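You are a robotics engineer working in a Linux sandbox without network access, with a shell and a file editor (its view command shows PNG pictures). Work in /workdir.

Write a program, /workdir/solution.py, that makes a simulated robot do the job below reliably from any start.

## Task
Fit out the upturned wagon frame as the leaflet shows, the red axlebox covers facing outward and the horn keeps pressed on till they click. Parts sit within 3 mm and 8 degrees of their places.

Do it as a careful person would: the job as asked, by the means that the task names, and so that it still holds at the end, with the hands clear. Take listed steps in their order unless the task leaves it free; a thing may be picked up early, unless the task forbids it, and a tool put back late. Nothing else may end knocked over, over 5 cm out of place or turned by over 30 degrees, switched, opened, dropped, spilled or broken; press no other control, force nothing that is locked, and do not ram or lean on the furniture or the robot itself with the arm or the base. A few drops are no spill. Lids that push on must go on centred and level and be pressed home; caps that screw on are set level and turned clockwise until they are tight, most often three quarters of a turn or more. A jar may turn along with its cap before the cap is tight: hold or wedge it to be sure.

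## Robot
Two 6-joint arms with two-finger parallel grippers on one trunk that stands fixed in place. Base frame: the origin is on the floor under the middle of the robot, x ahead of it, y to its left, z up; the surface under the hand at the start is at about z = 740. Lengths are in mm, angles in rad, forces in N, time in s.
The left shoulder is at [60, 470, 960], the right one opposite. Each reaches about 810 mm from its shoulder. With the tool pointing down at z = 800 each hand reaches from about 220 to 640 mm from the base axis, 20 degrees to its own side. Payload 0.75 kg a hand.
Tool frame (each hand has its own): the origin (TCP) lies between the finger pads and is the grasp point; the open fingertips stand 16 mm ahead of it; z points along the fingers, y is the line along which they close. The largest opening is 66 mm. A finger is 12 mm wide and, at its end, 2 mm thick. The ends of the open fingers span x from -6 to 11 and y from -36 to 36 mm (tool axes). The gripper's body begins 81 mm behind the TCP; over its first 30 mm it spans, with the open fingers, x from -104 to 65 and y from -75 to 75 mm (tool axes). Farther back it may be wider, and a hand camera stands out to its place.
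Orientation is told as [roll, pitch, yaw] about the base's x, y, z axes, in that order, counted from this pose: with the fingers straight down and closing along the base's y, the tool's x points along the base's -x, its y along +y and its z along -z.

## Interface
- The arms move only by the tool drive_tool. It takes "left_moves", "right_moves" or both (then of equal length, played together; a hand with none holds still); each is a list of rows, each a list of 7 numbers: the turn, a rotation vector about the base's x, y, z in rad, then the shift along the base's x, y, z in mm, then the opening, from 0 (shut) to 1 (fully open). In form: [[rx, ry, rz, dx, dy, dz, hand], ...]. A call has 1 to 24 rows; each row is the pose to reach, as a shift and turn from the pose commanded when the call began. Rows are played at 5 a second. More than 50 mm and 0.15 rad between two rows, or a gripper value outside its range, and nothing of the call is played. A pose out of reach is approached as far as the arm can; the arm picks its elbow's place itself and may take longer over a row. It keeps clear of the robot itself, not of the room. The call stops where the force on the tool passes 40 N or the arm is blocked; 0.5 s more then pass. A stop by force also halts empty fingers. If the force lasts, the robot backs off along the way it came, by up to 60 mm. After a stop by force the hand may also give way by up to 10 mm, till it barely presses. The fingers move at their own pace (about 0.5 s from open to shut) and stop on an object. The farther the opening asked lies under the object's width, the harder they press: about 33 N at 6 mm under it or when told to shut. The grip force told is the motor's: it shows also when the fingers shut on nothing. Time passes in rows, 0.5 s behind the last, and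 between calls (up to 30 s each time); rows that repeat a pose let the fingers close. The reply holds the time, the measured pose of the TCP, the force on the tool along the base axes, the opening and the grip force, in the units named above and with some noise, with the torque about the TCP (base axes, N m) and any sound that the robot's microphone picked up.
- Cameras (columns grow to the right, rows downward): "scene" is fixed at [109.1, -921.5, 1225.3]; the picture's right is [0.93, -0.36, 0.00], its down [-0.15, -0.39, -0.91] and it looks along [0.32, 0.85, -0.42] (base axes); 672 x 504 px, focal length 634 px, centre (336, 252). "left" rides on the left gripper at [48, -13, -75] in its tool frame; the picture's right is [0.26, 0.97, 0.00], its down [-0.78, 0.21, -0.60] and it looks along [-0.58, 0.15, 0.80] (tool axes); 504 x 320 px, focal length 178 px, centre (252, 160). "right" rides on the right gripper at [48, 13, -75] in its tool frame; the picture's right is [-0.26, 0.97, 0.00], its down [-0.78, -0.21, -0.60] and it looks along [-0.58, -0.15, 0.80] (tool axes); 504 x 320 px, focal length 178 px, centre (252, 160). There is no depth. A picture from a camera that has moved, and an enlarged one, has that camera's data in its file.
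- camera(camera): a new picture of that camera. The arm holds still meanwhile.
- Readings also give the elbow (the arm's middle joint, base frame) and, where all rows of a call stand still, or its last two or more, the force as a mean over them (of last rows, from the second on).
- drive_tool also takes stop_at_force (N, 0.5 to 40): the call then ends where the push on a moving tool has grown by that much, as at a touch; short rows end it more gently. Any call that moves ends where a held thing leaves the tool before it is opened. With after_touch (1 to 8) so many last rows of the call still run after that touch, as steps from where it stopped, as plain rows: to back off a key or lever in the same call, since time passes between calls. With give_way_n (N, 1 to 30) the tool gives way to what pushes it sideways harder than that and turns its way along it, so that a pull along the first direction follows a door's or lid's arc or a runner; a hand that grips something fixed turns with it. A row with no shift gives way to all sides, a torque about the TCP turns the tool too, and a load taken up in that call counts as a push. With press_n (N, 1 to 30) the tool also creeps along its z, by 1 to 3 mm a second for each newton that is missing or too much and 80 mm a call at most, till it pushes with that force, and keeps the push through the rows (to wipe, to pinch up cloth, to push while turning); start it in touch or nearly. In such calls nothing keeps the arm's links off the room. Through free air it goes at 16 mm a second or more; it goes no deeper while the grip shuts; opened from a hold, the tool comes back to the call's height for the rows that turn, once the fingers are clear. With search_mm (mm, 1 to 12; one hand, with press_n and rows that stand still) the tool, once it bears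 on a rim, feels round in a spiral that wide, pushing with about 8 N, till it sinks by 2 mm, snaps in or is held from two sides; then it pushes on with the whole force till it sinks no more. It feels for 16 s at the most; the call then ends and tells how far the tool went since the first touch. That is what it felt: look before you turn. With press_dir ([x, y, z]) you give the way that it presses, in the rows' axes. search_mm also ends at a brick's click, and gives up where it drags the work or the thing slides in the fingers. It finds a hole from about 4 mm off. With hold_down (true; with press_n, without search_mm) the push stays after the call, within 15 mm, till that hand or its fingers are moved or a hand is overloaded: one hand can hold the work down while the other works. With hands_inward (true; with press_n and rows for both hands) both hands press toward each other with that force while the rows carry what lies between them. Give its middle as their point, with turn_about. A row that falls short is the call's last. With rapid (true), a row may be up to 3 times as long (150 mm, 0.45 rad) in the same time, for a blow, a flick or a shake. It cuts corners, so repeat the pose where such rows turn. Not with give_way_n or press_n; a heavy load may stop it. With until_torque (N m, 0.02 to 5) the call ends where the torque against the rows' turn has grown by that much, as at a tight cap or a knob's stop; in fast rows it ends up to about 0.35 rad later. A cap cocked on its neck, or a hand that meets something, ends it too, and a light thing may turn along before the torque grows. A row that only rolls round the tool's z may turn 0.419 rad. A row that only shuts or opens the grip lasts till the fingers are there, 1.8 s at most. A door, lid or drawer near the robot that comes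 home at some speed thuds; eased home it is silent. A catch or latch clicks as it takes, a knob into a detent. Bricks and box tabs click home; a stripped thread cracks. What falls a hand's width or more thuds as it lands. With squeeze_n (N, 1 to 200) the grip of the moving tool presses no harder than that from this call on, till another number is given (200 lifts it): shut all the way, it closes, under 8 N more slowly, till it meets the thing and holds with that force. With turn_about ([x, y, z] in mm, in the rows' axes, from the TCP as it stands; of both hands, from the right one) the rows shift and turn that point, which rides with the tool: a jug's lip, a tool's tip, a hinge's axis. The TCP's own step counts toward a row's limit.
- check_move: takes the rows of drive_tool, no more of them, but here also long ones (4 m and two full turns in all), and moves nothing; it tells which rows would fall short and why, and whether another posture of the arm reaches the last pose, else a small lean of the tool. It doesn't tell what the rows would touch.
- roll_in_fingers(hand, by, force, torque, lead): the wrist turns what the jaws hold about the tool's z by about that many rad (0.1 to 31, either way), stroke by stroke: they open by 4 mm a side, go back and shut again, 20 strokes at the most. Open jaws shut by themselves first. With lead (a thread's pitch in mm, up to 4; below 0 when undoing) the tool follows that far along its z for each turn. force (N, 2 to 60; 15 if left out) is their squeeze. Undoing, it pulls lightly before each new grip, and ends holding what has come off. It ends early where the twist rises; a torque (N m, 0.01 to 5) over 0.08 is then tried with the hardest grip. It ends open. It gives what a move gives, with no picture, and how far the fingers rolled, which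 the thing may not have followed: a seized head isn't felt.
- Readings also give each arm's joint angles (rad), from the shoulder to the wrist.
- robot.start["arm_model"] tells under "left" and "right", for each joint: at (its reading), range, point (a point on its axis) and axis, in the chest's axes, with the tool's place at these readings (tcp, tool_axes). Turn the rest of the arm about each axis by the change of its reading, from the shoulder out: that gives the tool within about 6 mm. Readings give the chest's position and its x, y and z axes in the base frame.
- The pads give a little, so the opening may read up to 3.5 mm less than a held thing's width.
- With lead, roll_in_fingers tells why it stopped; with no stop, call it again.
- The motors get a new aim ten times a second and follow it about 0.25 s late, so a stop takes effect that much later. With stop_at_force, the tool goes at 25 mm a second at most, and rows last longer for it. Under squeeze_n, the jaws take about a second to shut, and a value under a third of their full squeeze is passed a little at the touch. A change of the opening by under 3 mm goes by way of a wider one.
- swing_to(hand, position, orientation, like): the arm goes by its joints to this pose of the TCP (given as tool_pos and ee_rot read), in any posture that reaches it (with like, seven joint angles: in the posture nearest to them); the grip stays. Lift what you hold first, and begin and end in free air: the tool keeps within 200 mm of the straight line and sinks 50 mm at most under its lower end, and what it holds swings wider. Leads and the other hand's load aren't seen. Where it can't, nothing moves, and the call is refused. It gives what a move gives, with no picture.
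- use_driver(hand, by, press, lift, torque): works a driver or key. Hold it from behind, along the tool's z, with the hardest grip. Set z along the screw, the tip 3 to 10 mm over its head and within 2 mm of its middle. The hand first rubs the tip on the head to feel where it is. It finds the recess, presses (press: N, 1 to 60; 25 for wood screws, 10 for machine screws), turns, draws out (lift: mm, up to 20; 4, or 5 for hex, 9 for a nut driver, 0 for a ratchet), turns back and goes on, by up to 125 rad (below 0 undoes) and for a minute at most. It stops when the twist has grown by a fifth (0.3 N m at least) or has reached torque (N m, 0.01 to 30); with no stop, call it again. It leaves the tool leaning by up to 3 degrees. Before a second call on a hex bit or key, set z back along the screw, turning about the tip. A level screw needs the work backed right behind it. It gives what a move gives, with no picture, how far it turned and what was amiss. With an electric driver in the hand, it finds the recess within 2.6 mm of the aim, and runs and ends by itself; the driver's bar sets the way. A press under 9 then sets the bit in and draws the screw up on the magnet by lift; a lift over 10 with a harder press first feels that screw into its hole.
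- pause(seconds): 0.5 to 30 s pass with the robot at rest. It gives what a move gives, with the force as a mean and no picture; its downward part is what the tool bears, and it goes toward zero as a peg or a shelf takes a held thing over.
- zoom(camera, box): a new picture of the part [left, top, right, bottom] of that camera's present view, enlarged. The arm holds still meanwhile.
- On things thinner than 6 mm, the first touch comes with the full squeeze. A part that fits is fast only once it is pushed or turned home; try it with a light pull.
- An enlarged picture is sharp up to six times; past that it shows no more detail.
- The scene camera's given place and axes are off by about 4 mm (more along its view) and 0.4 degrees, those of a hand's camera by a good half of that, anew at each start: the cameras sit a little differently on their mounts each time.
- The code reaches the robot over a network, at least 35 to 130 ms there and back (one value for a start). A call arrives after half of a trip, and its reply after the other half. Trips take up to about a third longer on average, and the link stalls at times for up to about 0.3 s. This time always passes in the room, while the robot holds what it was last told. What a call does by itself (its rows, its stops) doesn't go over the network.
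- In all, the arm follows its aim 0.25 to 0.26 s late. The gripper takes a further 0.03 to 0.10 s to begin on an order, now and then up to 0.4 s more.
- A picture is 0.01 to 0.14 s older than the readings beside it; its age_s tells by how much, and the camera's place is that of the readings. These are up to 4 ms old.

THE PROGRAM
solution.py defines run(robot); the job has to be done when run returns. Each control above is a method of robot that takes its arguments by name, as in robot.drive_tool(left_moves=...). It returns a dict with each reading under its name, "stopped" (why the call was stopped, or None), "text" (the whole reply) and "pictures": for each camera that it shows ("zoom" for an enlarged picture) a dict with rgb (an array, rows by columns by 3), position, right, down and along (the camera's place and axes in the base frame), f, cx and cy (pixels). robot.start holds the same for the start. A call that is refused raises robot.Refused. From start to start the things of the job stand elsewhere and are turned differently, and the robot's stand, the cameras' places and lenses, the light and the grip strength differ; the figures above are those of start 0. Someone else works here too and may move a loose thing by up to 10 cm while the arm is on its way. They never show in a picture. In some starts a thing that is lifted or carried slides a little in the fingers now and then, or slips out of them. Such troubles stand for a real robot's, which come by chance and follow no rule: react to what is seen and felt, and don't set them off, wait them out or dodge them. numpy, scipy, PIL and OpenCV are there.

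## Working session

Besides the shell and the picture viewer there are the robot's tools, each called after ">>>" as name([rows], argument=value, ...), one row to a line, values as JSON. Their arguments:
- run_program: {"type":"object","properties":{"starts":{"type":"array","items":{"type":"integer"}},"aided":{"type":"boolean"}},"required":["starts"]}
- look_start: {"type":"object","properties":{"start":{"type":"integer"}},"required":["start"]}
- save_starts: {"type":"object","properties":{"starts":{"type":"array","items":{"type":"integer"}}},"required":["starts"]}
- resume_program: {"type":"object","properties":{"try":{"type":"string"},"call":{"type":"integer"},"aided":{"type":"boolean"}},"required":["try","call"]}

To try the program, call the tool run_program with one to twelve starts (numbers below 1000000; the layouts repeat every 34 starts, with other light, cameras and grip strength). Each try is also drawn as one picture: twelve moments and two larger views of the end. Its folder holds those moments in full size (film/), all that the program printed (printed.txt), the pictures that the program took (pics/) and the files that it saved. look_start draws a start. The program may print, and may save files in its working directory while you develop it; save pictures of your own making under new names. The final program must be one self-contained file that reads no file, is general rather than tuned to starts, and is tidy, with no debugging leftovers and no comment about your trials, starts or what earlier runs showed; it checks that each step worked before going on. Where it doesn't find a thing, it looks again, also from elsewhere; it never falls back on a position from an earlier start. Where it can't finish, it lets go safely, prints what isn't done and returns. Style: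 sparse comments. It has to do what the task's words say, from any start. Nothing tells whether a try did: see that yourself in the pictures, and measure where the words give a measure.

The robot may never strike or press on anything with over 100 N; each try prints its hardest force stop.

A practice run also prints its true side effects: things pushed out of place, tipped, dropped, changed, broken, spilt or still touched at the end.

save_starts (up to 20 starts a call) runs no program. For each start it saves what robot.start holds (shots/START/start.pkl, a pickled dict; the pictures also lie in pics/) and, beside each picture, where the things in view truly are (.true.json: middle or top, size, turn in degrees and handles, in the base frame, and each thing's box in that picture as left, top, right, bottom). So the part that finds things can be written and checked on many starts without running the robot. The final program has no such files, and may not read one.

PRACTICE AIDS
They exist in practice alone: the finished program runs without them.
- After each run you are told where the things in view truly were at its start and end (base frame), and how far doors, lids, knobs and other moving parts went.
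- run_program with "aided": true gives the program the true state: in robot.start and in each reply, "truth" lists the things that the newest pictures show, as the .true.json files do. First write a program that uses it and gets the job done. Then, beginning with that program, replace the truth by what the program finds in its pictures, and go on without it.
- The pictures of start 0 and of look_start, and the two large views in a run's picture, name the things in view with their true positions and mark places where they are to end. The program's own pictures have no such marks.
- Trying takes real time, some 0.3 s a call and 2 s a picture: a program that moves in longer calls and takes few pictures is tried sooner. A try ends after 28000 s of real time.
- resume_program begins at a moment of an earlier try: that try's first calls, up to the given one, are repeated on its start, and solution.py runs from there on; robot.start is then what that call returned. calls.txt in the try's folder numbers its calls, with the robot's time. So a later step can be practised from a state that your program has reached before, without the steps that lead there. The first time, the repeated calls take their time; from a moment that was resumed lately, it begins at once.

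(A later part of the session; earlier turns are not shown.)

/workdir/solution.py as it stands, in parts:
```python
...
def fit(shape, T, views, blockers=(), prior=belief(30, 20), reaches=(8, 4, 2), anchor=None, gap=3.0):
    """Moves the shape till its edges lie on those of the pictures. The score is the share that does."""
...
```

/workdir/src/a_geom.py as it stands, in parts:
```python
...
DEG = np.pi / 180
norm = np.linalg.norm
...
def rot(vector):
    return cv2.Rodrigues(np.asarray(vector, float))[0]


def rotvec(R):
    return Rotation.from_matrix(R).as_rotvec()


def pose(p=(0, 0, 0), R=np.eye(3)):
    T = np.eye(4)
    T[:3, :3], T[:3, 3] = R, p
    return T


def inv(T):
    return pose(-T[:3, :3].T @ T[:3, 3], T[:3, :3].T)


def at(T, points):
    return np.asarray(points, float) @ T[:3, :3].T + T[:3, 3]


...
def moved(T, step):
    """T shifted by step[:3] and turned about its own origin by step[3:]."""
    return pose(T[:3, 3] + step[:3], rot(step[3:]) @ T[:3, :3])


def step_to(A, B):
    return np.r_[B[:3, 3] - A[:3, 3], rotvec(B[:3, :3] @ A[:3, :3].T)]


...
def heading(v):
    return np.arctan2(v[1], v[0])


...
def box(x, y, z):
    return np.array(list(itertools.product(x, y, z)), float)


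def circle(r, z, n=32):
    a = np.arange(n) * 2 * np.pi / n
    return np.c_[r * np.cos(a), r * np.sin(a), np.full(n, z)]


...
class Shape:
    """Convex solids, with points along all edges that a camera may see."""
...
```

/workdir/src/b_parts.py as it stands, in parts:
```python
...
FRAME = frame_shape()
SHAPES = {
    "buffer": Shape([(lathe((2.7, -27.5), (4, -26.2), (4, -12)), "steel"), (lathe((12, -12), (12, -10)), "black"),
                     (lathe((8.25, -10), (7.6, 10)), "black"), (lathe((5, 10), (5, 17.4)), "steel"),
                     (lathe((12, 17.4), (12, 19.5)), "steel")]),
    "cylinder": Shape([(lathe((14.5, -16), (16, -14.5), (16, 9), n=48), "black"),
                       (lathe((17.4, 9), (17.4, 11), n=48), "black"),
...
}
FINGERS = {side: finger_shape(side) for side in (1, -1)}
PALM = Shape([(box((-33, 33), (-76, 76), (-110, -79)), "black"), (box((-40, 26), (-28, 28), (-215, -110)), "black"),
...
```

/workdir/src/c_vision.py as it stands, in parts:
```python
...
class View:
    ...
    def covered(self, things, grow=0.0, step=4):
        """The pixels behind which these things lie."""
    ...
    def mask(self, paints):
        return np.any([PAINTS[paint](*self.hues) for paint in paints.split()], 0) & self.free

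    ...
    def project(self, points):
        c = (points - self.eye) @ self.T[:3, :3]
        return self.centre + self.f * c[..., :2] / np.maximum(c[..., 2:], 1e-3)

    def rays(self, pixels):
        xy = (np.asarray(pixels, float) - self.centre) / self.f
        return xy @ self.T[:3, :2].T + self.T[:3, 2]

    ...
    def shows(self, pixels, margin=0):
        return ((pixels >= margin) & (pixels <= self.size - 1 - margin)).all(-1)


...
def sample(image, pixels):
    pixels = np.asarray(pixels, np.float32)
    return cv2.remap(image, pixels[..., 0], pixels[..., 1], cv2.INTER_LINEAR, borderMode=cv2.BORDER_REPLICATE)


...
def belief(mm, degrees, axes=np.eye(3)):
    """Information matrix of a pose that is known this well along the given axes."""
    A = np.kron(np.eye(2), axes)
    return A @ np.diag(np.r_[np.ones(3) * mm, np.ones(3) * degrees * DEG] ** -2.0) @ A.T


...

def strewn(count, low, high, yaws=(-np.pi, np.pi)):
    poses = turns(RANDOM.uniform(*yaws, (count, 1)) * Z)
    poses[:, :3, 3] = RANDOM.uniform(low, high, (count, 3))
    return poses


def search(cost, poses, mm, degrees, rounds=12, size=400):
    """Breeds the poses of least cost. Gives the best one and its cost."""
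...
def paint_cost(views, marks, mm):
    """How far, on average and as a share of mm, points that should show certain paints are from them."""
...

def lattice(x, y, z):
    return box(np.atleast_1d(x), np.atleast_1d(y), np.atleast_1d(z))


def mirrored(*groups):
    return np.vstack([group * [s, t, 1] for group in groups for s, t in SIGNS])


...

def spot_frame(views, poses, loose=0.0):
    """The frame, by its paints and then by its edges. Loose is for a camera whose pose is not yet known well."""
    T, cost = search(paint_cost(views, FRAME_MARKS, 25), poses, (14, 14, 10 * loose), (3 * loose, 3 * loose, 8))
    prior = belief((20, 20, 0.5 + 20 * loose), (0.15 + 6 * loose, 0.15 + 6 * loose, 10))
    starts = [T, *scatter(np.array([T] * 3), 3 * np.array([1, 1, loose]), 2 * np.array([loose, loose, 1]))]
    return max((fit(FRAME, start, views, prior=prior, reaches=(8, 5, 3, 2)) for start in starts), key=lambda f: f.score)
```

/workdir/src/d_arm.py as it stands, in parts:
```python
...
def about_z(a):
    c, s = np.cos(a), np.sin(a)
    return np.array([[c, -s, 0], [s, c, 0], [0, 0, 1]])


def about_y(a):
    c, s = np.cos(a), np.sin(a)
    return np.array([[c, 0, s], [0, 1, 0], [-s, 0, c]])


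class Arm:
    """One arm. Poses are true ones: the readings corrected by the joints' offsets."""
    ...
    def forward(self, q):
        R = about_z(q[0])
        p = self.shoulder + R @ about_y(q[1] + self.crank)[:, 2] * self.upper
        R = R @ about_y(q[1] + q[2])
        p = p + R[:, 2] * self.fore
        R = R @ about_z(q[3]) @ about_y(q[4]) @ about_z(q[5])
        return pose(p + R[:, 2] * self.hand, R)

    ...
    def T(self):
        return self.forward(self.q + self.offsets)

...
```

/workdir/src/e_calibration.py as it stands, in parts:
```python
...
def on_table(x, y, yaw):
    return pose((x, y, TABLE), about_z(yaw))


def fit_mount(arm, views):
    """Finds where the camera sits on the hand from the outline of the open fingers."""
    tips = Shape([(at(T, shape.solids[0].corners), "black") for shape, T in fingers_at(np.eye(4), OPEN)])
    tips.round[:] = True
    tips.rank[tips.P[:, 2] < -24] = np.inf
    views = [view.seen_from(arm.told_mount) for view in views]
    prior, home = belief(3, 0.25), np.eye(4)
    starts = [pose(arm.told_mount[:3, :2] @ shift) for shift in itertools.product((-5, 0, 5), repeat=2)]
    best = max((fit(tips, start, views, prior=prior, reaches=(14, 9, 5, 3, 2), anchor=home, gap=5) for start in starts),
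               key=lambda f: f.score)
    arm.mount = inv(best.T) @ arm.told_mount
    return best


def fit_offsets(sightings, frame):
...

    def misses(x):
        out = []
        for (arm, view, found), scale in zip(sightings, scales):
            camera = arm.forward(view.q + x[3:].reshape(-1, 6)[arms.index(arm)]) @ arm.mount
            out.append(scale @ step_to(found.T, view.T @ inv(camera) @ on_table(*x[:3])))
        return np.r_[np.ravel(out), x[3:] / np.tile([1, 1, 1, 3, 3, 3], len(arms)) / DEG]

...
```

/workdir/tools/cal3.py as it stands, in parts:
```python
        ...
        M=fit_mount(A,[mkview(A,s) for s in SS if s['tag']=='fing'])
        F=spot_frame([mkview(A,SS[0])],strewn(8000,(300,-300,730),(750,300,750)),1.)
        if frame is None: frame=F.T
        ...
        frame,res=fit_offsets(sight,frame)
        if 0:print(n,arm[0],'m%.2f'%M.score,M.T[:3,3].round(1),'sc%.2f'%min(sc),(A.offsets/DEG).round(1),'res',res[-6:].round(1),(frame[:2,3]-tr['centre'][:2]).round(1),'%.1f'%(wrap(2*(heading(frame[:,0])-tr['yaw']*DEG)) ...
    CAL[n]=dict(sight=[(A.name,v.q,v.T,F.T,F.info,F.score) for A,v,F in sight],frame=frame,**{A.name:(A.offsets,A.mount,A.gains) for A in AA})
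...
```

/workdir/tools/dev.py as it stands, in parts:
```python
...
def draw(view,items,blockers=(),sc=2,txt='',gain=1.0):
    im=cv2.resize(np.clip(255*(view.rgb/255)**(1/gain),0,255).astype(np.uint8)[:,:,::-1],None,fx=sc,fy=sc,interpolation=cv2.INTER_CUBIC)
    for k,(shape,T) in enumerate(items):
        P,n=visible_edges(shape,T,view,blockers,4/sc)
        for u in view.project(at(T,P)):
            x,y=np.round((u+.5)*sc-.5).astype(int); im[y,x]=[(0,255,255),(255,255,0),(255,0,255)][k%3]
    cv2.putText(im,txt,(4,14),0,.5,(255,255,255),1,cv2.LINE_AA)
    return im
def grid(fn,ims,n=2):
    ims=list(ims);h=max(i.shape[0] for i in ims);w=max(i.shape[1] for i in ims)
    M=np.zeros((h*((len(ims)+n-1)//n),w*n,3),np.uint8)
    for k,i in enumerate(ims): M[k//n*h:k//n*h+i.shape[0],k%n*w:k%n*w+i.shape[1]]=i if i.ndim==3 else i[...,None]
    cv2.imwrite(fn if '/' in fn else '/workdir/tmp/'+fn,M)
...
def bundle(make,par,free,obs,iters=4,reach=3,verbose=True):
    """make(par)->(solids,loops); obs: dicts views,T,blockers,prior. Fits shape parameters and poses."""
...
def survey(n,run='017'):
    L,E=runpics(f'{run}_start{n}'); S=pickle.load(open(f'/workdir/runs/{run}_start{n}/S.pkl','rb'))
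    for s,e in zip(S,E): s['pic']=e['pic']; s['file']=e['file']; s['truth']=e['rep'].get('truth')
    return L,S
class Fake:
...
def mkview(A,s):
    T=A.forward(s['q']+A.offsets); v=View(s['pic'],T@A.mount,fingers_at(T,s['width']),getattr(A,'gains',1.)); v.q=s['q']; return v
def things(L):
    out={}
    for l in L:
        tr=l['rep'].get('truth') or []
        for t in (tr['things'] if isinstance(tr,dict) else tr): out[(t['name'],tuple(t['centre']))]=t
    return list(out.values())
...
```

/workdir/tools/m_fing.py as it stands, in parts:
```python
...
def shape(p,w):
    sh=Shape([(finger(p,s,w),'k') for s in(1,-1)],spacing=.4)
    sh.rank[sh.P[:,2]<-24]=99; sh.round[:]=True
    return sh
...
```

```bash
cd /workdir && python - <<'E'
s=open('src/e_calibration.py').read()
i=s.index('    def misses(x):')
s=s[:i]+'''    def mount(arm, tilt):
        return pose(12 * Z, rot([*tilt, 0])) @ pose(-12 * Z) @ arm.finger_mount

    def misses(x):
        out = []
        for (arm, view, found), scale in zip(sightings, scales):
            own = x[3:].reshape(-1, 8)[arms.index(arm)]
            camera = arm.forward(view.q + own[:6]) @ mount(arm, own[6:])
            out.append(scale @ step_to(found.T, view.T @ inv(camera) @ on_table(*x[:3])))
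        return np.r_[np.ravel(out), x[3:] / np.tile([1, 1, 1, 3, 3, 3, 0.2, 0.2], len(arms)) / DEG]

    start = np.r_[frame[:2, 3], heading(frame[:, 0]), np.ravel([[*arm.offsets, 0, 0] for arm in arms])]
    result = least_squares(misses, start, x_scale=np.r_[300, 300, np.ones(len(start) - 2)], loss="soft_l1", f_scale=2)
    for arm, own in zip(arms, result.x[3:].reshape(-1, 8)):
        arm.offsets, arm.mount = own[:6], mount(arm, own[6:])
    return on_table(*result.x[:3]), norm(result.fun[:6 * len(sightings)].reshape(-1, 6), axis=1)
'''
s=s.replace("arm.mount = inv(best.T) @ arm.told_mount","arm.mount = arm.finger_mount = inv(best.T) @ arm.told_mount").replace("belief(3, 0.25)","belief(3, 0.1)")
open('src/e_calibration.py','w').write(s)
s=open('tools/cal3.py').read()
s=s.replace("if 0:print(n,arm[0],'m%.2f'%M.score,M.T[:3,3].round(1),'sc%.2f'%min(sc),(A.offsets/DEG).round(1),","print(n,arm[0],'m%.2f'%M.score,(step_to(A.told_mount,A.mount)[3:]/DEG).round(1),'sc%.2f'%min(s[2].score for s in sight[-6:]),")
open('tools/cal3.py','w').write(s)
E
export OMP_NUM_THREADS=1; python tools/cal3.py
```

```text
0 l m0.95 [ 0.1  0.4 -0.2] sc0.74 res [0.6 2.1 2.6 0.7 1.5 3.4] [ 6.8 13.2] 1.1 3s
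0 r m0.97 [-0.2  0.3 -0.1] sc0.84 res [1.9 1.7 4.  1.5 2.  2.7] [-2.7  2.5] 0.8 7s
1 l m0.95 [-0.2 -0.2 -0.1] sc0.79 res [1.5 1.4 1.6 1.9 2.3 2.4] [6.4 3.9] 0.2 3s
1 r m0.96 [-0.  -0.   0.1] sc0.85 res [2.  1.1 1.5 1.4 2.5 1.6] [ 1.6 -1.9] -0.2 6s
2 l m0.97 [ 0.1 -0.  -0. ] sc0.85 res [1.  0.6 2.7 1.4 1.7 1.6] [-6.8 -8.3] -0.7 2s
2 r m0.97 [ 0.1 -0.2 -0.1] sc0.71 res [4.4 5.1 2.2 1.8 2.3 2.4] [0.5 2.2] 0.4 6s
3 l m0.97 [ 0.1 -0.4 -0.1] sc0.85 res [1.3 1.1 2.5 2.3 2.6 1.7] [-11.5  -5. ] -0.5 3s
3 r m0.97 [ 0.1 -0.1  0.1] sc0.77 res [1.7 1.7 1.9 2.4 2.6 2.6] [-4.   2.9] 0.2 6s
4 l m0.94 [-0.1  0.2 -0.2] sc0.78 res [1.  1.5 1.9 2.1 2.7 2.4] [1.3 5.6] -0.4 3s
4 r m0.95 [ 0.  -0.   0.3] sc0.80 res [4.9 1.4 3.1 3.4 3.4 7. ] [-7.9 -3.7] -1.2 6s
5 l m0.97 [ 0.4 -0.1 -0.1] sc0.85 res [2.1 2.8 6.2 3.4 2.3 2.6] [-10.5  -9.1] -0.2 3s
5 r m0.96 [-0.1  0.2  0.1] sc0.80 res [2.9 2.6 2.9 1.5 4.  3.7] [0.1 3.7] 0.9 6s
7 l m0.95 [ 0.2  0.2 -0.3] sc0.79 res [2.2 1.5 1.5 1.5 2.8 2.2] [ 6.1 -2.2] 0.2 2s
7 r m0.95 [0.  0.3 0.1] sc0.80 res [3.3 1.6 3.6 4.2 2.6 3.6] [ 1.8 -6.8] -0.2 6s
8 l m0.94 [-0.2  0.3 -0.2] sc0.80 res [1.4 1.7 1.4 1.4 1.  1.1] [-19.9  -8.2] -1.2 2s
8 r m0.97 [ 0.1  0.  -0.1] sc0.83 res [1.7 1.3 1.9 1.9 1.8 1.4] [-9.4  1.7] 0.0 6s
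9 l m0.97 [-0.1  0.3 -0.2] sc0.86 res [5.  1.4 2.7 2.2 3.5 3.8] [-14.8  -3.4] 0.0 3s
9 r m0.97 [-0.2  0.1  0.2] sc0.84 res [6.  1.6 2.8 4.  3.  2.8] [-7.2  2.5] 0.5 6s
10 l m0.96 [ 0.1 -0.  -0.2] sc0.84 res [1.1 1.  1.8 1.3 1.7 2. ] [-6.3 -0.4] -0.1 3s
10 r m0.96 [0.  0.1 0.1] sc0.77 res [2.6 1.8 2.9 1.6 2.  2.4] [-6.9 -1.9] 0.0 6s
14 l m0.94 [-0.1 -0.  -0.4] sc0.76 res [7.4 1.6 2.6 3.9 2.4 3.5] [0.  7.8] 0.9 3s
14 r m0.98 [ 0.  -0.2 -0. ] sc0.85 res [3.1 2.3 2.  3.1 4.2 4.3] [-7.6  0.4] 0.4 6s
15 l m0.97 [-0.2  0.5 -0.1] sc0.87 res [2.1 3.6 3.  3.9 1.2 5.3] [1.1 5.5] 0.4 3s
15 r m0.95 [-0.2  0.1  0.3] sc0.85 res [2.2 4.8 3.4 2.3 3.1 1.9] [-4.1 -0.4] -0.6 6s
```

```bash
cd /workdir && cat > tools/cal4.py <<'E'
exec(open('/workdir/tools/dev.py').read())
CAL=pickle.load(open('tmp/cal3.pkl','rb'))
floor = np.diag(np.r_[[0.2] * 3, [0.07 * DEG] * 3] ** 2)
modes={'base':[], 'z':[8], 'tilt':[9,10], 'roll':[20],'gain':[21,22,23],'gain2':[24,25,26],'hand':[13],'mp':[11,12],'scale':[27]}
tot={m:[] for m in modes}
def fk(self,q,roll):
    R = about_z(q[0])@ about_y(q[1] + self.crank); p = self.shoulder + R[:, 2] * self.upper
    R = R @about_y(-self.crank)@about_z(roll)@ about_y(q[2]); p = p + R[:, 2] * self.fore
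    R = R @ about_z(q[3]) @ about_y(q[4]) @ about_z(q[5]); return pose(p + R[:, 2] * self.hand, R)
for n,C in CAL.items():
    L=pickle.load(open(f'runs/017_start{n}/log.pkl','rb')); R=Fake(L,f'017_start{n}'); tr=things(L)[0]
    for arm in('left','right'):
        A=Arm(R,arm); A.offsets,A.mount,_=C[arm]; D=[s for s in C['sight'] if s[0]==arm and s[5]>.7];qm=np.mean([s[1] for s in D],0)
        sc=[np.linalg.inv(np.linalg.cholesky(np.linalg.inv(s[4] + belief(50, 50)) + floor)) for s in D]; txt=''
        for m,extra in modes.items():
            idx=list(range(8))+[14,15]+extra
            def res(y):
                x=np.zeros(30);x[idx]=y;out=[]
                Fr=moved(C['frame'],np.r_[x[0],x[1],x[8],x[9]*DEG,x[10]*DEG,x[2]*DEG])
                for s,k in zip(D,sc):
                    cam=fk(A,s[1]+np.r_[A.offsets[0],x[3:8]*DEG]+(s[1]-qm)*x[[24,25,26,21,22,23]]*.01,x[20]*DEG)@moved(A.mount,np.r_[x[11:14],x[14:16]*DEG,0])
                    M=inv(cam)@Fr;M[:3,3]*=1+x[27]*.01
                    out.append(k@step_to(s[3],s[2]@M))
                return np.r_[np.ravel(out),y*.01]
            r=least_squares(res,np.zeros(len(idx)));e=np.sqrt(np.mean(r.fun[:6*len(D)]**2));tot[m].append(e)
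            txt+='| %.1f %s'%(e,r.x[10:].round(1))
        if tot['base'][-1]>1.1:print(n,arm[0],txt)
for m in tot:print(m,np.median(tot[m]).round(2),np.mean(tot[m]).round(2))
E
OMP_NUM_THREADS=1 python tools/cal4.py
```

```text
2 r | 1.3 []| 1.3 [2.8]| 1.3 [-0.2  0.1]| 1.3 [-0.2]| 1.3 [1.1 0.2 0. ]| 1.3 [-1.   0.3  0.6]| 1.3 [1.3]| 1.3 [-0.3 -0.3]| 1.3 [0.4]
4 r | 1.4 []| 1.4 [0.6]| 1.3 [0.4 0.3]| 1.4 [-0.]| 1.4 [-5.3  0.1  0. ]| 1.4 [ 0.9 -0.2 -0.2]| 1.4 [1.6]| 1.2 [-1.7 -0.2]| 1.4 [-0.4]
5 l | 1.4 []| 1.4 [1.5]| 1.4 [0.2 0. ]| 1.4 [-0.2]| 1.3 [-6.2  0.3 -0. ]| 1.3 [ 0.8 -0.3 -0.3]| 1.4 [1.2]| 1.3 [-0.7 -0.7]| 1.4 [-0.1]
5 r | 1.2 []| 1.2 [-1.8]| 1.1 [-0.1 -0.2]| 1.2 [0.1]| 1.2 [-1.4  0.   0. ]| 1.1 [1.8 0.3 0.1]| 1.2 [-0.4]| 1.0 [ 0.2 -1.4]| 1.1 [0.4]
7 r | 1.3 []| 1.2 [3.7]| 1.0 [0.3 0.5]| 1.2 [-0.4]| 1.2 [3.4 0.3 0. ]| 1.3 [-0.5 -0.4 -0.1]| 1.1 [3.6]| 1.2 [0.4 0.8]| 1.3 [-0.1]
9 l | 1.3 []| 1.2 [3.2]| 1.1 [ 0.5 -0.4]| 1.2 [-0.4]| 1.1 [-5.1  0.5  0.1]| 1.2 [-3.6 -0.2 -0.2]| 1.2 [2.7]| 1.3 [0.7 0.6]| 1.3 [0.1]
9 r | 1.3 []| 1.3 [1.7]| 1.2 [0.  0.3]| 1.3 [0.]| 1.2 [-5.4  0.2 -0.1]| 1.2 [ 0.5 -0.3 -0.4]| 1.3 [0.5]| 1.0 [-0.4  2.1]| 1.3 [-0.3]
14 l | 1.6 []| 1.6 [-1.8]| 1.6 [-0.2  0.1]| 1.6 [0.1]| 1.6 [-1.3 -0.2  0. ]| 1.5 [-0.   0.5 -0. ]| 1.6 [-1.1]| 1.5 [-0.5  0.9]| 1.6 [0.4]
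14 r | 1.1 []| 1.1 [0.2]| 1.0 [0.3 0.1]| 1.1 [0.1]| 1.0 [-9.8 -0.1  0. ]| 0.9 [ 0.9 -0.1 -0.2]| 1.1 [-1.]| 0.9 [-1.4 -0.2]| 1.1 [0.1]
15 l | 1.4 []| 1.4 [-0.2]| 1.0 [-0.5  0.3]| 1.3 [0.5]| 1.4 [-2.1 -0.2  0. ]| 1.4 [0.3 0.1 0. ]| 1.4 [-1.5]| 1.3 [ 1.1 -0.3]| 1.4 [0.3]
15 r | 1.2 []| 1.2 [0.9]| 1.1 [-0.3 -0.4]| 1.1 [0.4]| 1.1 [-6.2  0.1 -0.2]| 1.0 [-3.6 -0.3 -0.2]| 1.2 [0.1]| 1.2 [-0.2  0.5]| 1.2 [-0.6]
base 0.86 1.01
z 0.84 0.99
tilt 0.82 0.92
roll 0.85 0.98
gain 0.83 0.96
gain2 0.82 0.95
hand 0.85 0.98
mp 0.77 0.86
scale 0.84 0.99
```

```bash
cd /workdir
cat >> tools/dev.py <<'E'
def calibrated(n):
    C=pickle.load(open('/workdir/tmp/cal3.pkl','rb'))[n]; L,S=survey(n); R=Fake(L,f'017_start{n}'); AA={}
    for arm in('left','right'):
        A=AA[arm]=Arm(R,arm); A.offsets,A.mount,A.gains=C[arm]
    for s in S: s['v']=mkview(AA[s['arm']],s)
    return L,S,AA,C['frame']
E
cat > tmp/t1.py <<'E'
exec(open('/workdir/tools/dev.py').read())
mk=lambda p:([(box((-p['a'],p['a']),(-p['b'],p['b']),(0,p['h'])),'wood')],[])
marks={"wood":mirrored(lattice((30,90,145),105,10),lattice(145,(20,60),10)),"green":mirrored(lattice((30,90,145),118,5),lattice(158,(20,60,105),5))}
obs={1:[],-1:[]}
for n in (0,3,5,10):
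    L,S,AA,frame=calibrated(n)
    for side,arm in((1,'left'),(-1,'right')):
        V=[s['v'] for s in S if s['arm']==arm and s['tag'] in('wide','first')]
        t=time.time();T,c=search(paint_cost(V,marks,40),strewn(1500,(400,side*200,740),(600,side*520,740),(-.4,.4)),(12,12,0),(0,0,5),size=150)
        print(n,arm,T[:3,3],heading(T[:,0])/DEG,c,time.time()-t); obs[side].append(dict(views=V,T=T,prior=belief((9,9,.3),(.1,.1,3))))
for side in obs: bundle(mk,dict(a=150,b=110,h=10,_sp=2),['a','b','h'],obs[side])
ims=[]
for n in (3,10):
    L,S,AA,frame=calibrated(n); ims+=[draw(s['v'],[],sc=1) for s in S if s['arm']=='left' and s['tag']=='half'][:4]
grid('a.png',ims,4)
E
OMP_NUM_THREADS=1 python tmp/t1.py
```

```text
0 left [422.86 316.48 740.  ] 3.826616491844701 0.058343480229776985 0.10413551330566406Traceback (most recent call last):
  File "/workdir/tmp/t1.py", line 9, in <module>
    t=time.time();T,c=search(paint_cost(V,marks,40),strewn(1500,(400,side*200,740),(600,side*520,740),(-.4,.4)),(12,12,0),(0,0,5),size=150)
                                                    ~~~~~~^^^^^^^^^^^^^^^^^^^^^^^^^^^^^^^^^^^^^^^^^^^^^^^^^^^^^
  File "/workdir/src/c_vision.py", line 192, in strewn
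    poses[:, :3, 3] = RANDOM.uniform(low, high, (count, 3))
                      ~~~~~~~~~~~~~~^^^^^^^^^^^^^^^^^^^^^^^
  File "numpy/random/_generator.pyx", line 1112, in numpy.random._generator.Generator.uniform
  File "numpy/random/_common.pyx", line 619, in numpy.random._common.cont
  File "numpy/random/_common.pyx", line 524, in numpy.random._common.cont_broadcast_2
  File "numpy/random/_common.pyx", line 387, in numpy.random._common.check_array_constraint
ValueError: high - low < 0
```

View /workdir/tmp/a.png

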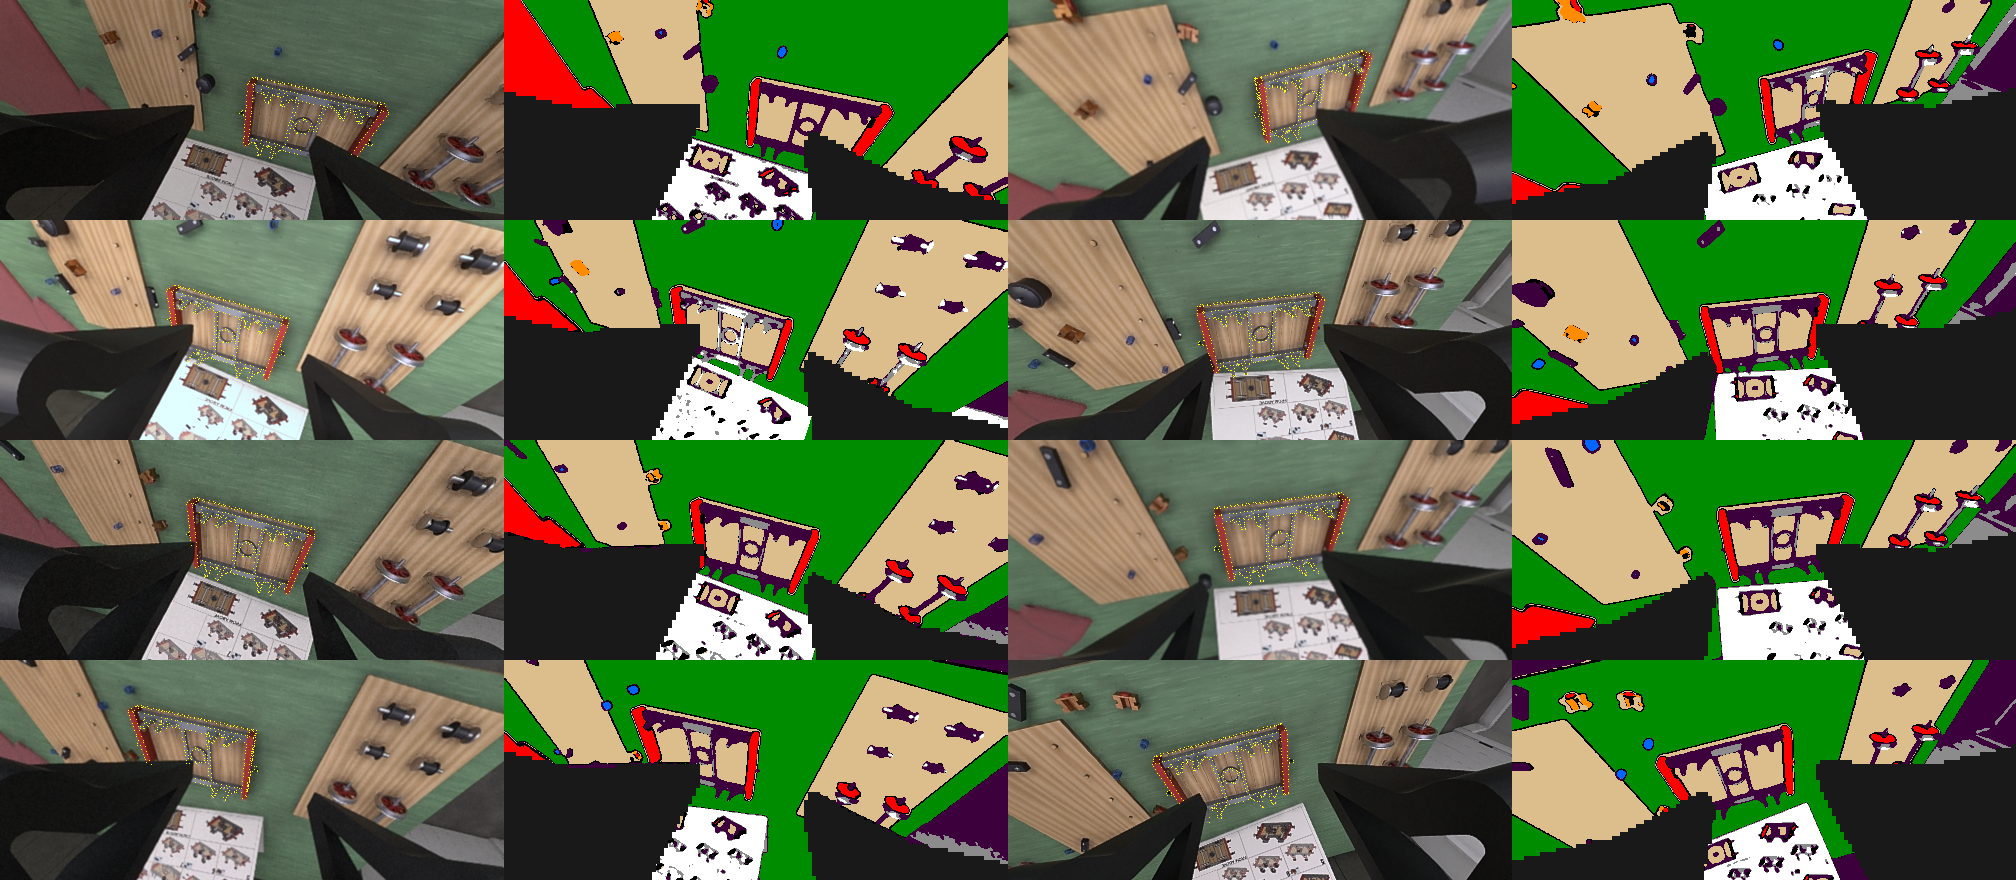

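```bash
cd /workdir && sed -i 's/def strewn(count, low, high, yaws=(-np.pi, np.pi)):/def strewn(count, middle, extent, yaws=(-np.pi, np.pi)):/; s/poses\[:, :3, 3\] = RANDOM.uniform(low, high, (count, 3))/poses[:, :3, 3] = middle + RANDOM.uniform(-1, 1, (count, 3)) * extent/' src/c_vision.py && sed -i 's/strewn(8000,(300,-300,730),(750,300,750))/strewn(8000,(520,0,740),(220,300,10))/' tools/cal3.py && sed -i 's/(400,side\*200,740),(600,side\*520,740)/(500,side*360,740),(120,170,0)/' tmp/t1.py && OMP_NUM_THREADS=1 python tmp/t1.py
```

```text
0 left [422.93 316.55 740.  ] 3.790374468235533 0.058638461458954 0.11947226524353027
0 right [ 429.9  -322.62  740.  ] 0.9838617348954748 0.05707807631417682 0.19047141075134277
3 left [460.78 363.79 740.  ] 5.765110845246434 0.0691347715831201 0.1127464771270752
3 right [ 478.26 -324.06  740.  ] 0.8240598858259475 0.056766121412767497 0.1809384822845459
5 left [512.46 284.99 740.  ] 4.501752225617947 0.07237241827152557 0.11705613136291504
5 right [ 535.05 -370.66  740.  ] 0.4828555255109254 0.03943598806441248 0.18667817115783691
10 left [472.3  351.19 740.  ] -4.4093803597172165 0.0855188032806038 0.1162867546081543
10 right [ 474.53 -326.62  740.  ] -0.06498698410414597 0.02334246338449362 0.18430328369140625
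score 0.803 a=150.54 b=110.00 h=7.44
score 0.858 a=150.03 b=110.15 h=6.95
```

View /workdir/tmp/a.png

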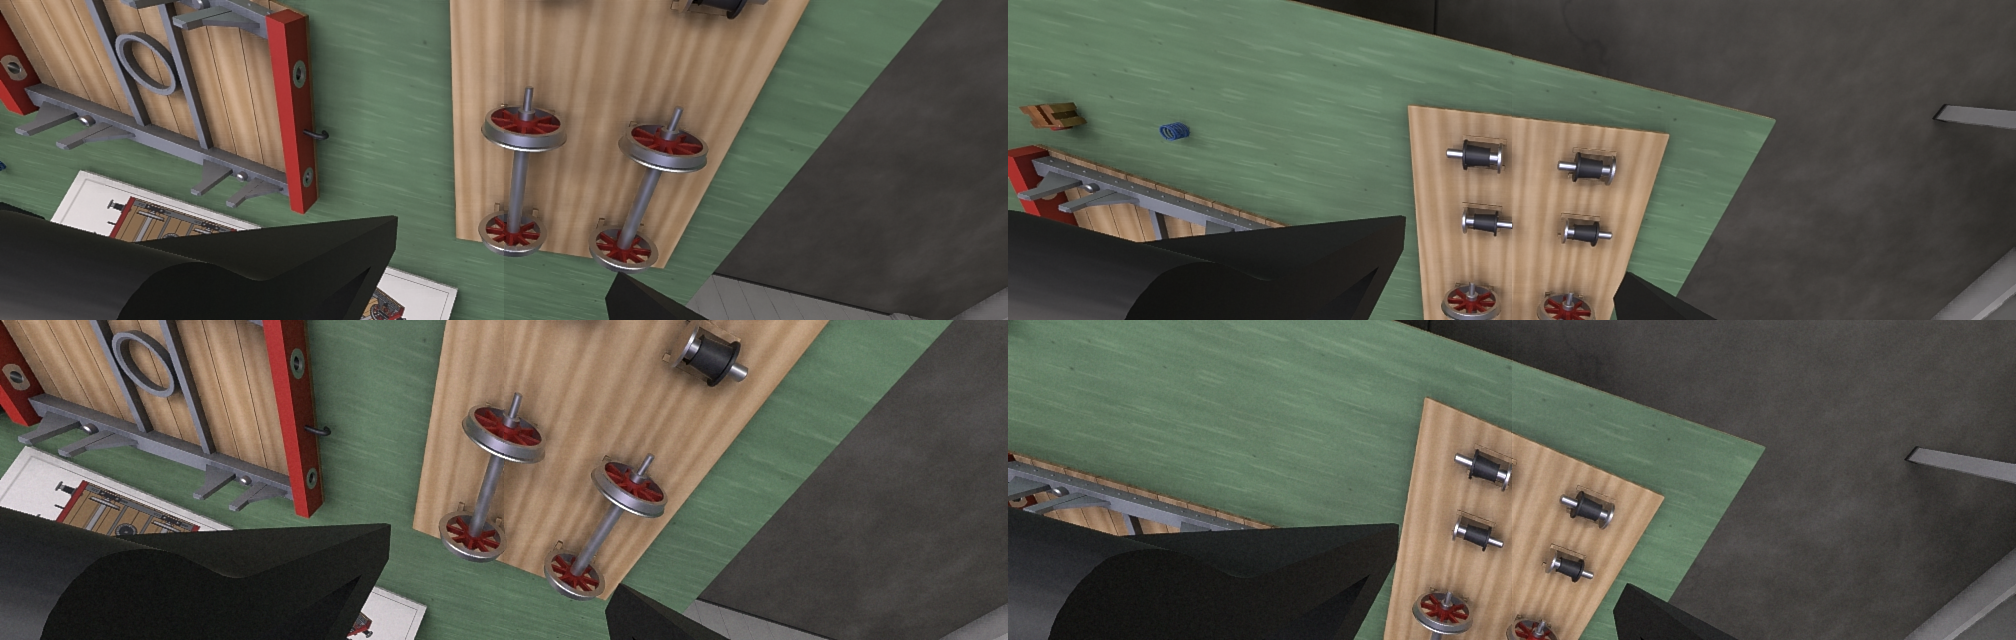

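```bash
cd /workdir && ls src tools
```

```text
src:
a_geom.py
b_parts.py
c_vision.py
d_arm.py
e_calibration.py

tools:
cal1.py
cal2.py
cal3.py
cal4.py
cal5.py
cmds.py
dev.py
kin.py
layouts.py
m2.py
m3.py
m4.py
m_fing.py
m_frame.py
m_parts.py
mont.py
plot.py
```

```bash
cd /workdir && cat > tmp/t1.py <<'E'
exec(open('/workdir/tools/dev.py').read())
from scipy.optimize import minimize
for n in (0,3,9,10,14):
    L,S,AA,frame=calibrated(n)
    V=[s['v'] for s in S if s['tag'] in('wide','first','cal')]
    D=[]
    for v in V:
        w=v.mask('white');g=v.mask('green black')
        y,x=np.mgrid[1:320:3,1:504:3];k=(w|g)[y,x];D.append((v.eye,v.rays(np.c_[x[k],y[k]]),np.where(w[y,x][k],1.,-1.)))
    def cost(p):
        T=inv(pose((p[0],p[1],742),about_z(p[2]/300)@about_y(p[3]/300)));c=0
        for e,r,s in D:
            e=at(T,e);r=r@T[:3,:3].T;t=-e[0]/r[:,0];h=e+r*t[:,None];d=np.maximum(abs(h[:,1])-p[4],abs(h[:,2]-p[5]/2)-p[5]/2)
            c-=(s*(t>0)*np.clip(.5-d/8,0,1)).sum()
        return c
    r=minimize(cost,[670,30,0,150,200,300],method='Powell',options=dict(xtol=.02,ftol=1e-5));p=r.x;print(n,p[:2],p[2:4]/300/DEG,p[4:],r.fun)
E
OMP_NUM_THREADS=1 python tmp/t1.py
```

```text
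0 [628.53 -67.24] [-1.18 29.53] [212.68 303.71] -26426.993757422195
3 [678.51  68.42] [-6.86 28.81] [211.71 302.97] -20277.628979204972
9 [736.13 -48.07] [-2.77 29.1 ] [211.87 303.02] -13588.539348178465
10 [687.58  45.03] [-9.21 29.36] [212.39 303.45] -22571.715455795827
14 [ 728.81 -128.41] [ 9.7  29.26] [211.98 303.91] -18776.638688261766
```

```bash
cd /workdir && python - <<'E'
s=open('src/b_parts.py').read()
s=s.replace('''FINGERS = {''','''BOARD = Shape([(box((-150, 150), (-110, 110), (0, 10)), "wood")], spacing=2.0)
LEAFLET = Shape([(np.vstack([box((0, 147), (-212, 212), (0,)), box((147,), (-212, 212), (267,))]), "white")], spacing=20.0)
FINGERS = {''')
open('src/b_parts.py','w').write(s)
s=open('src/c_vision.py').read()
i=s.index('def lattice(')
open('src/c_vision.py','w').write(s[:i].rstrip()+'\n')
t=s[i:]
t=t.replace('''}


def spot_frame''','''}
BOARD_MARKS = {
    "wood": mirrored(lattice((30, 90, 145), 105, 10), lattice(145, (20, 60), 10)),
    "green": mirrored(lattice((30, 90, 145), 118, 5), lattice(158, (20, 60, 105), 5)),
}
LEAFLET_MARKS = {
    "white": np.vstack([lattice(0, np.linspace(-205, 205, 9), (8, 297)),
                        lattice(0, (-205, 205), (60, 120, 180, 240))]) @ rot(29 * DEG * Y).T,
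    "green black": np.vstack([lattice(0, np.linspace(-205, 205, 9), (-8, 313)),
                              lattice(0, (-221, 221), (20, 90, 160, 230))]) @ rot(29 * DEG * Y).T,
}
WHEELSET_MARKS = {
    "grey white": lattice(np.linspace(-30, 30, 7), (-3, 3), 0),
    "grey white red black": np.vstack([circle(26, z, 10)[:, [2, 0, 1]] for z in (-46, 46)]),
    "red": np.vstack([circle(14, z, 6)[:, [2, 0, 1]] for z in (-46, 46)]),
    "green wood": mirrored(lattice(4, (15, 25), 0), lattice(46, 42, 0)),
}


def spot_frame''')
t='# ---------------------------------------------------------------- finding things\n\n'+t+'''

def spot_board(views, side):
    poses = strewn(1500, (500, 360 * side, TABLE), (140, 180, 0), (-0.7, 0.7))
    T, cost = search(paint_cost(views, BOARD_MARKS, 40), poses, (12, 12, 0), (0, 0, 5), size=150)
    return T if cost < 0.25 else None


def spot_leaflet(views):
    poses = strewn(1500, (700, 0, TABLE), (130, 300, 0), (-0.7, 0.7))
    T, cost = search(paint_cost(views, LEAFLET_MARKS, 60), poses, (15, 15, 0), (0, 0, 5), size=150)
    return T if cost < 0.3 else None


def spot_wheelsets(views, height):
    """Wheelsets that stand on their wheels; height tells the ground's level."""
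    cost, found = paint_cost(views, WHEELSET_MARKS, 30), []

    def apart(poses):
        poses[:, 2, 3] = height(poses[:, :3, 3]) + 31
        return cost(poses) + sum(norm(poses[:, :3, 3] - T[:3, 3], axis=1) < 45 for T in found)

    for _ in range(2):
        T, miss = search(apart, strewn(6000, (520, 100, 0), (270, 480, 0)), (12, 12, 0), (0, 0, 15), size=300)
        if miss < 0.17:
            found.append(T @ pose(R=rot(90 * DEG * Y)))
    return found


def families(view, wooden, ignored):
    """The pixels that look like springs, like axleboxes and like any of the black parts."""
    clear = ~view.covered(ignored, 3.0)
    stray = view.mask("wood") & ~view.covered(wooden, 4.0)
    return np.dstack([view.mask("blue"), view.mask("bronze") | stray, view.mask("black"), view.free]) & clear[..., None]


def spot_parts(views, cells, wooden, ignored):
    """Places among the cells (a grid of points) where most views show a part: (strength, family, point)."""
    votes = np.zeros((*cells.shape[:2], 4), np.float32)
    for view in views:
        u = view.project(cells)
        steep = (view.eye - cells)[..., 2] > 0.55 * norm(view.eye - cells, axis=2)
        votes += sample(np.float32(families(view, wooden, ignored)), u) * (view.shows(u) & steep)[..., None]
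    share = cv2.GaussianBlur(votes[..., :3] / (votes[..., 3:] + 0.3), (0, 0), 1.3) * [1.6, 1.2, 1]
    strength, spots = share.max(2), []
    while strength.max() > 0.35 and len(spots) < 60:
        k = np.unravel_index(strength.argmax(), strength.shape)
        family = share[k].argmax()
        spots.append((strength[k], family, cells[k]))
        blobs, _ = ndimage.label(share.max(2) > 0.3)
        blob = (blobs == blobs[k]) & (norm(cells - cells[k], axis=2) < (14, 30, 40)[family]) & (strength > 0)
        blob &= (share.argmax(2) == family) | (norm(cells - cells[k], axis=2) < 12)
        spots[-1] = (strength[k], family, cells[blob].mean(0))
        strength[blob] = 0
    return spots, share


def table_outline(views):
    """The sides of the table top, as lines."""
    cells = np.stack(np.meshgrid(np.arange(150, 950, 4.0), np.arange(-800, 800, 4.0), [TABLE]), -1)[:, :, 0]
    votes = np.zeros(cells.shape[:2])
    for view in views:
        u = view.project(cells)
        votes += sample(np.float32(2.0 * view.mask("green") - view.free), u) * view.shows(u)
    blobs, _ = ndimage.label(ndimage.binary_opening(votes > 0, iterations=1))
    sizes = np.bincount(blobs.ravel())
    return ConvexHull(cells[(blobs > 0) & (sizes[blobs] > 300)][:, :2]).equations
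'''
open('src/f_finding.py','w').write(t)
E
cat > tmp/t1.py <<'E'
exec(open('/workdir/tools/dev.py').read())
ims=[]
for n in map(int,sys.argv[1:]):
    L,S,AA,frame=calibrated(n); t=time.time()
    W=[s['v'] for s in S if s['tag'] in('wide','first')]; H=[s['v'] for s in S if s['tag']=='half']
    boards=[spot_board([s['v'] for s in S if s['arm']==a and s['tag'] in('wide','first')],k) for a,k in(('left',1),('right',-1))]
    lf=spot_leaflet(W); out=table_outline(W); t1=time.time()
    def height(P):
        return TABLE+10*np.any([(abs(at(inv(B),P)[...,:2])<(150,110)).all(-1) for B in boards],0)
    ws=spot_wheelsets([s['v'] for s in S if s['arm']=='left' and s['tag']=='wide'],height);t2=time.time()
    cells=np.stack(np.meshgrid(np.arange(850,220,-3.),np.arange(650,-700,-3.),[0.],indexing='ij'),-1)[:,:,0];cells[...,2]=height(cells)+8
    spots,share=spot_parts(H,cells,[(BOARD,B) for B in boards],[(FRAME,frame),(LEAFLET,lf)]+[(SHAPES['wheelset'],w) for w in ws])
    inside=lambda p:(p[...,:2]@out[:,:2].T+out[:,2]).max(-1)<-4
    print(n,lf[:2,3],[w[:2,3].round() for w in ws],np.diff([t,t1,t2,time.time()]))
    im=(share.clip(0,1)[...,[0,2,1]]*255).astype(np.uint8).copy();im[~inside(cells)]//=3
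    for s,f,p in spots:
        if inside(p): cv2.circle(im,(int((650-p[1])/3),int((850-p[0])/3)),10,[(255,100,0),(0,100,255),(255,255,255)][f],1)
    ims.append(im)
grid('a.png',ims,3)
E
OMP_NUM_THREADS=1 python tmp/t1.py 0 2 3 5 8 9 10 14 15
```

```text
0 [629.24 -69.19] [array([483., 372.]), array([492., 272.])] [0.64 0.41 1.96]
2 [684.93   9.87] [array([520., 389.]), array([518., 489.])] [0.57 0.38 1.91]
3 [676.91  70.02] [array([529., 321.]), array([518., 421.])] [0.58 0.38 1.92]
5 [748.24 -37.13] [array([571., 339.]), array([579., 239.])] [0.57 0.37 1.93]
8 [683.39  40.05] [array([504., 324.])] [0.58 0.39 1.77]
9 [738.3  -48.63] [array([577., 342.]), array([577., 242.])] [0.55 0.37 1.91]
10 [690.66  46.46] [array([542., 397.]), array([532., 296.])] [0.58 0.37 1.91]
14 [ 730.67 -127.54] [array([573., 319.])] [0.57 0.38 1.76]
15 [682.04  46.18] [array([543., 318.]), array([546., 418.])] [0.58 0.36 1.85]
```

View /workdir/tmp/a.png

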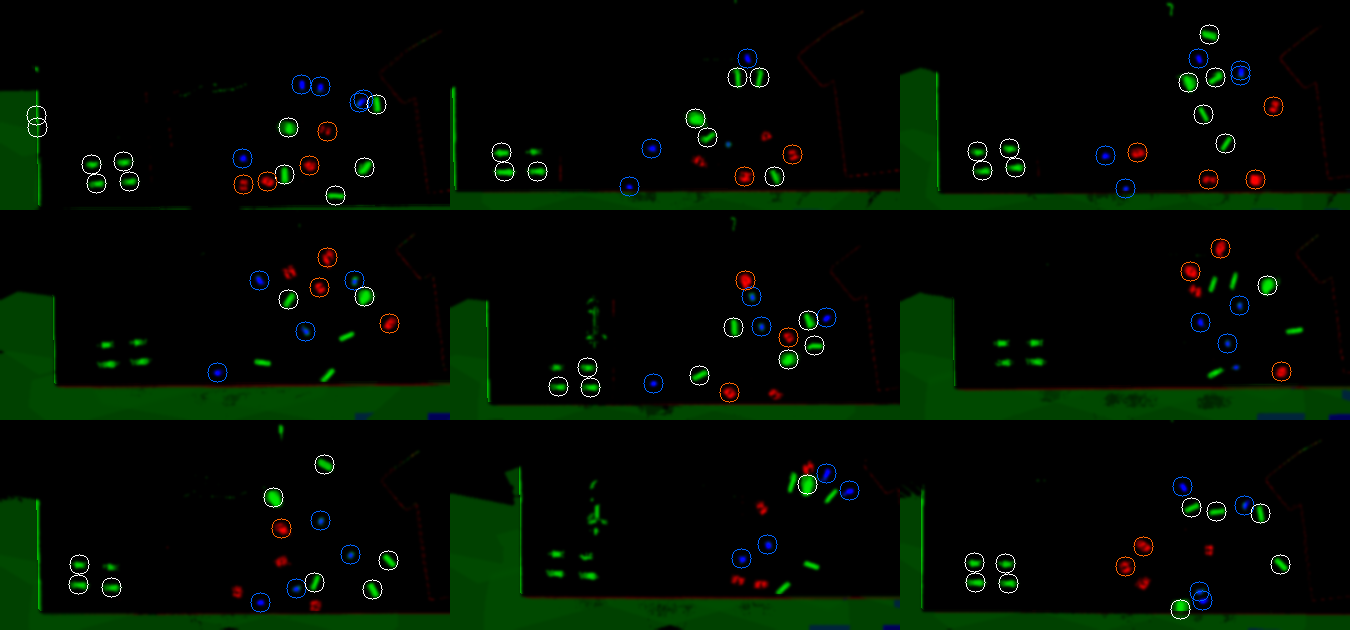

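```bash
cd /workdir && cat > tmp/t1.py <<'E'
exec(open('/workdir/tools/dev.py').read())
ims=[]
for n,a,k in ((0,'right',-1),(9,'right',-1),(9,'left',1)):
    L,S,AA,frame=calibrated(n)
    V=[s['v'] for s in S if s['arm']==a and s['tag'] in('wide','first')];H=[s['v'] for s in S if s['arm']==a and s['tag']=='half']
    B=spot_board(V,k);F=fit(BOARD,B,H,prior=belief(5,1));B=F.T;print(B[:3,3],rotvec(B[:3,:3])/DEG,F.score)
    G=at(B,np.stack(np.meshgrid(np.arange(160,-160,-.5),np.arange(120,-120,-.5),[10.],indexing='ij'),-1)[:,:,0])
    acc=0;w=1e-9
    for v in H:
        u=v.project(G);m=v.shows(u)*sample(np.float32(v.free),u)*np.exp(-norm((G-v.eye)[...,:2]-[60,0],axis=2)/6);acc=acc+sample(v.rgb,u)*m[...,None]*1e9;w=w+m*1e9
    im=np.clip((acc/w[...,None]-40)*1.5,0,255).astype(np.uint8)[:,:,::-1].copy()
    for i in range(0,640,40):im[i,:6]=255
    for i in range(0,480,40):im[:6,i]=255
    ims.append(im)
grid('a.png',ims,3)
E
OMP_NUM_THREADS=1 python tmp/t1.py
```

```text
[ 431.2  -323.94  737.53] [0.28 0.32 0.64] 0.7752694608243585
[ 524.78 -372.38  737.82] [-0.15  0.12  0.51] 0.6463142931130736
[511.64 290.26 740.37] [ 0.16 -0.11  0.49] 0.8147779721867913
```

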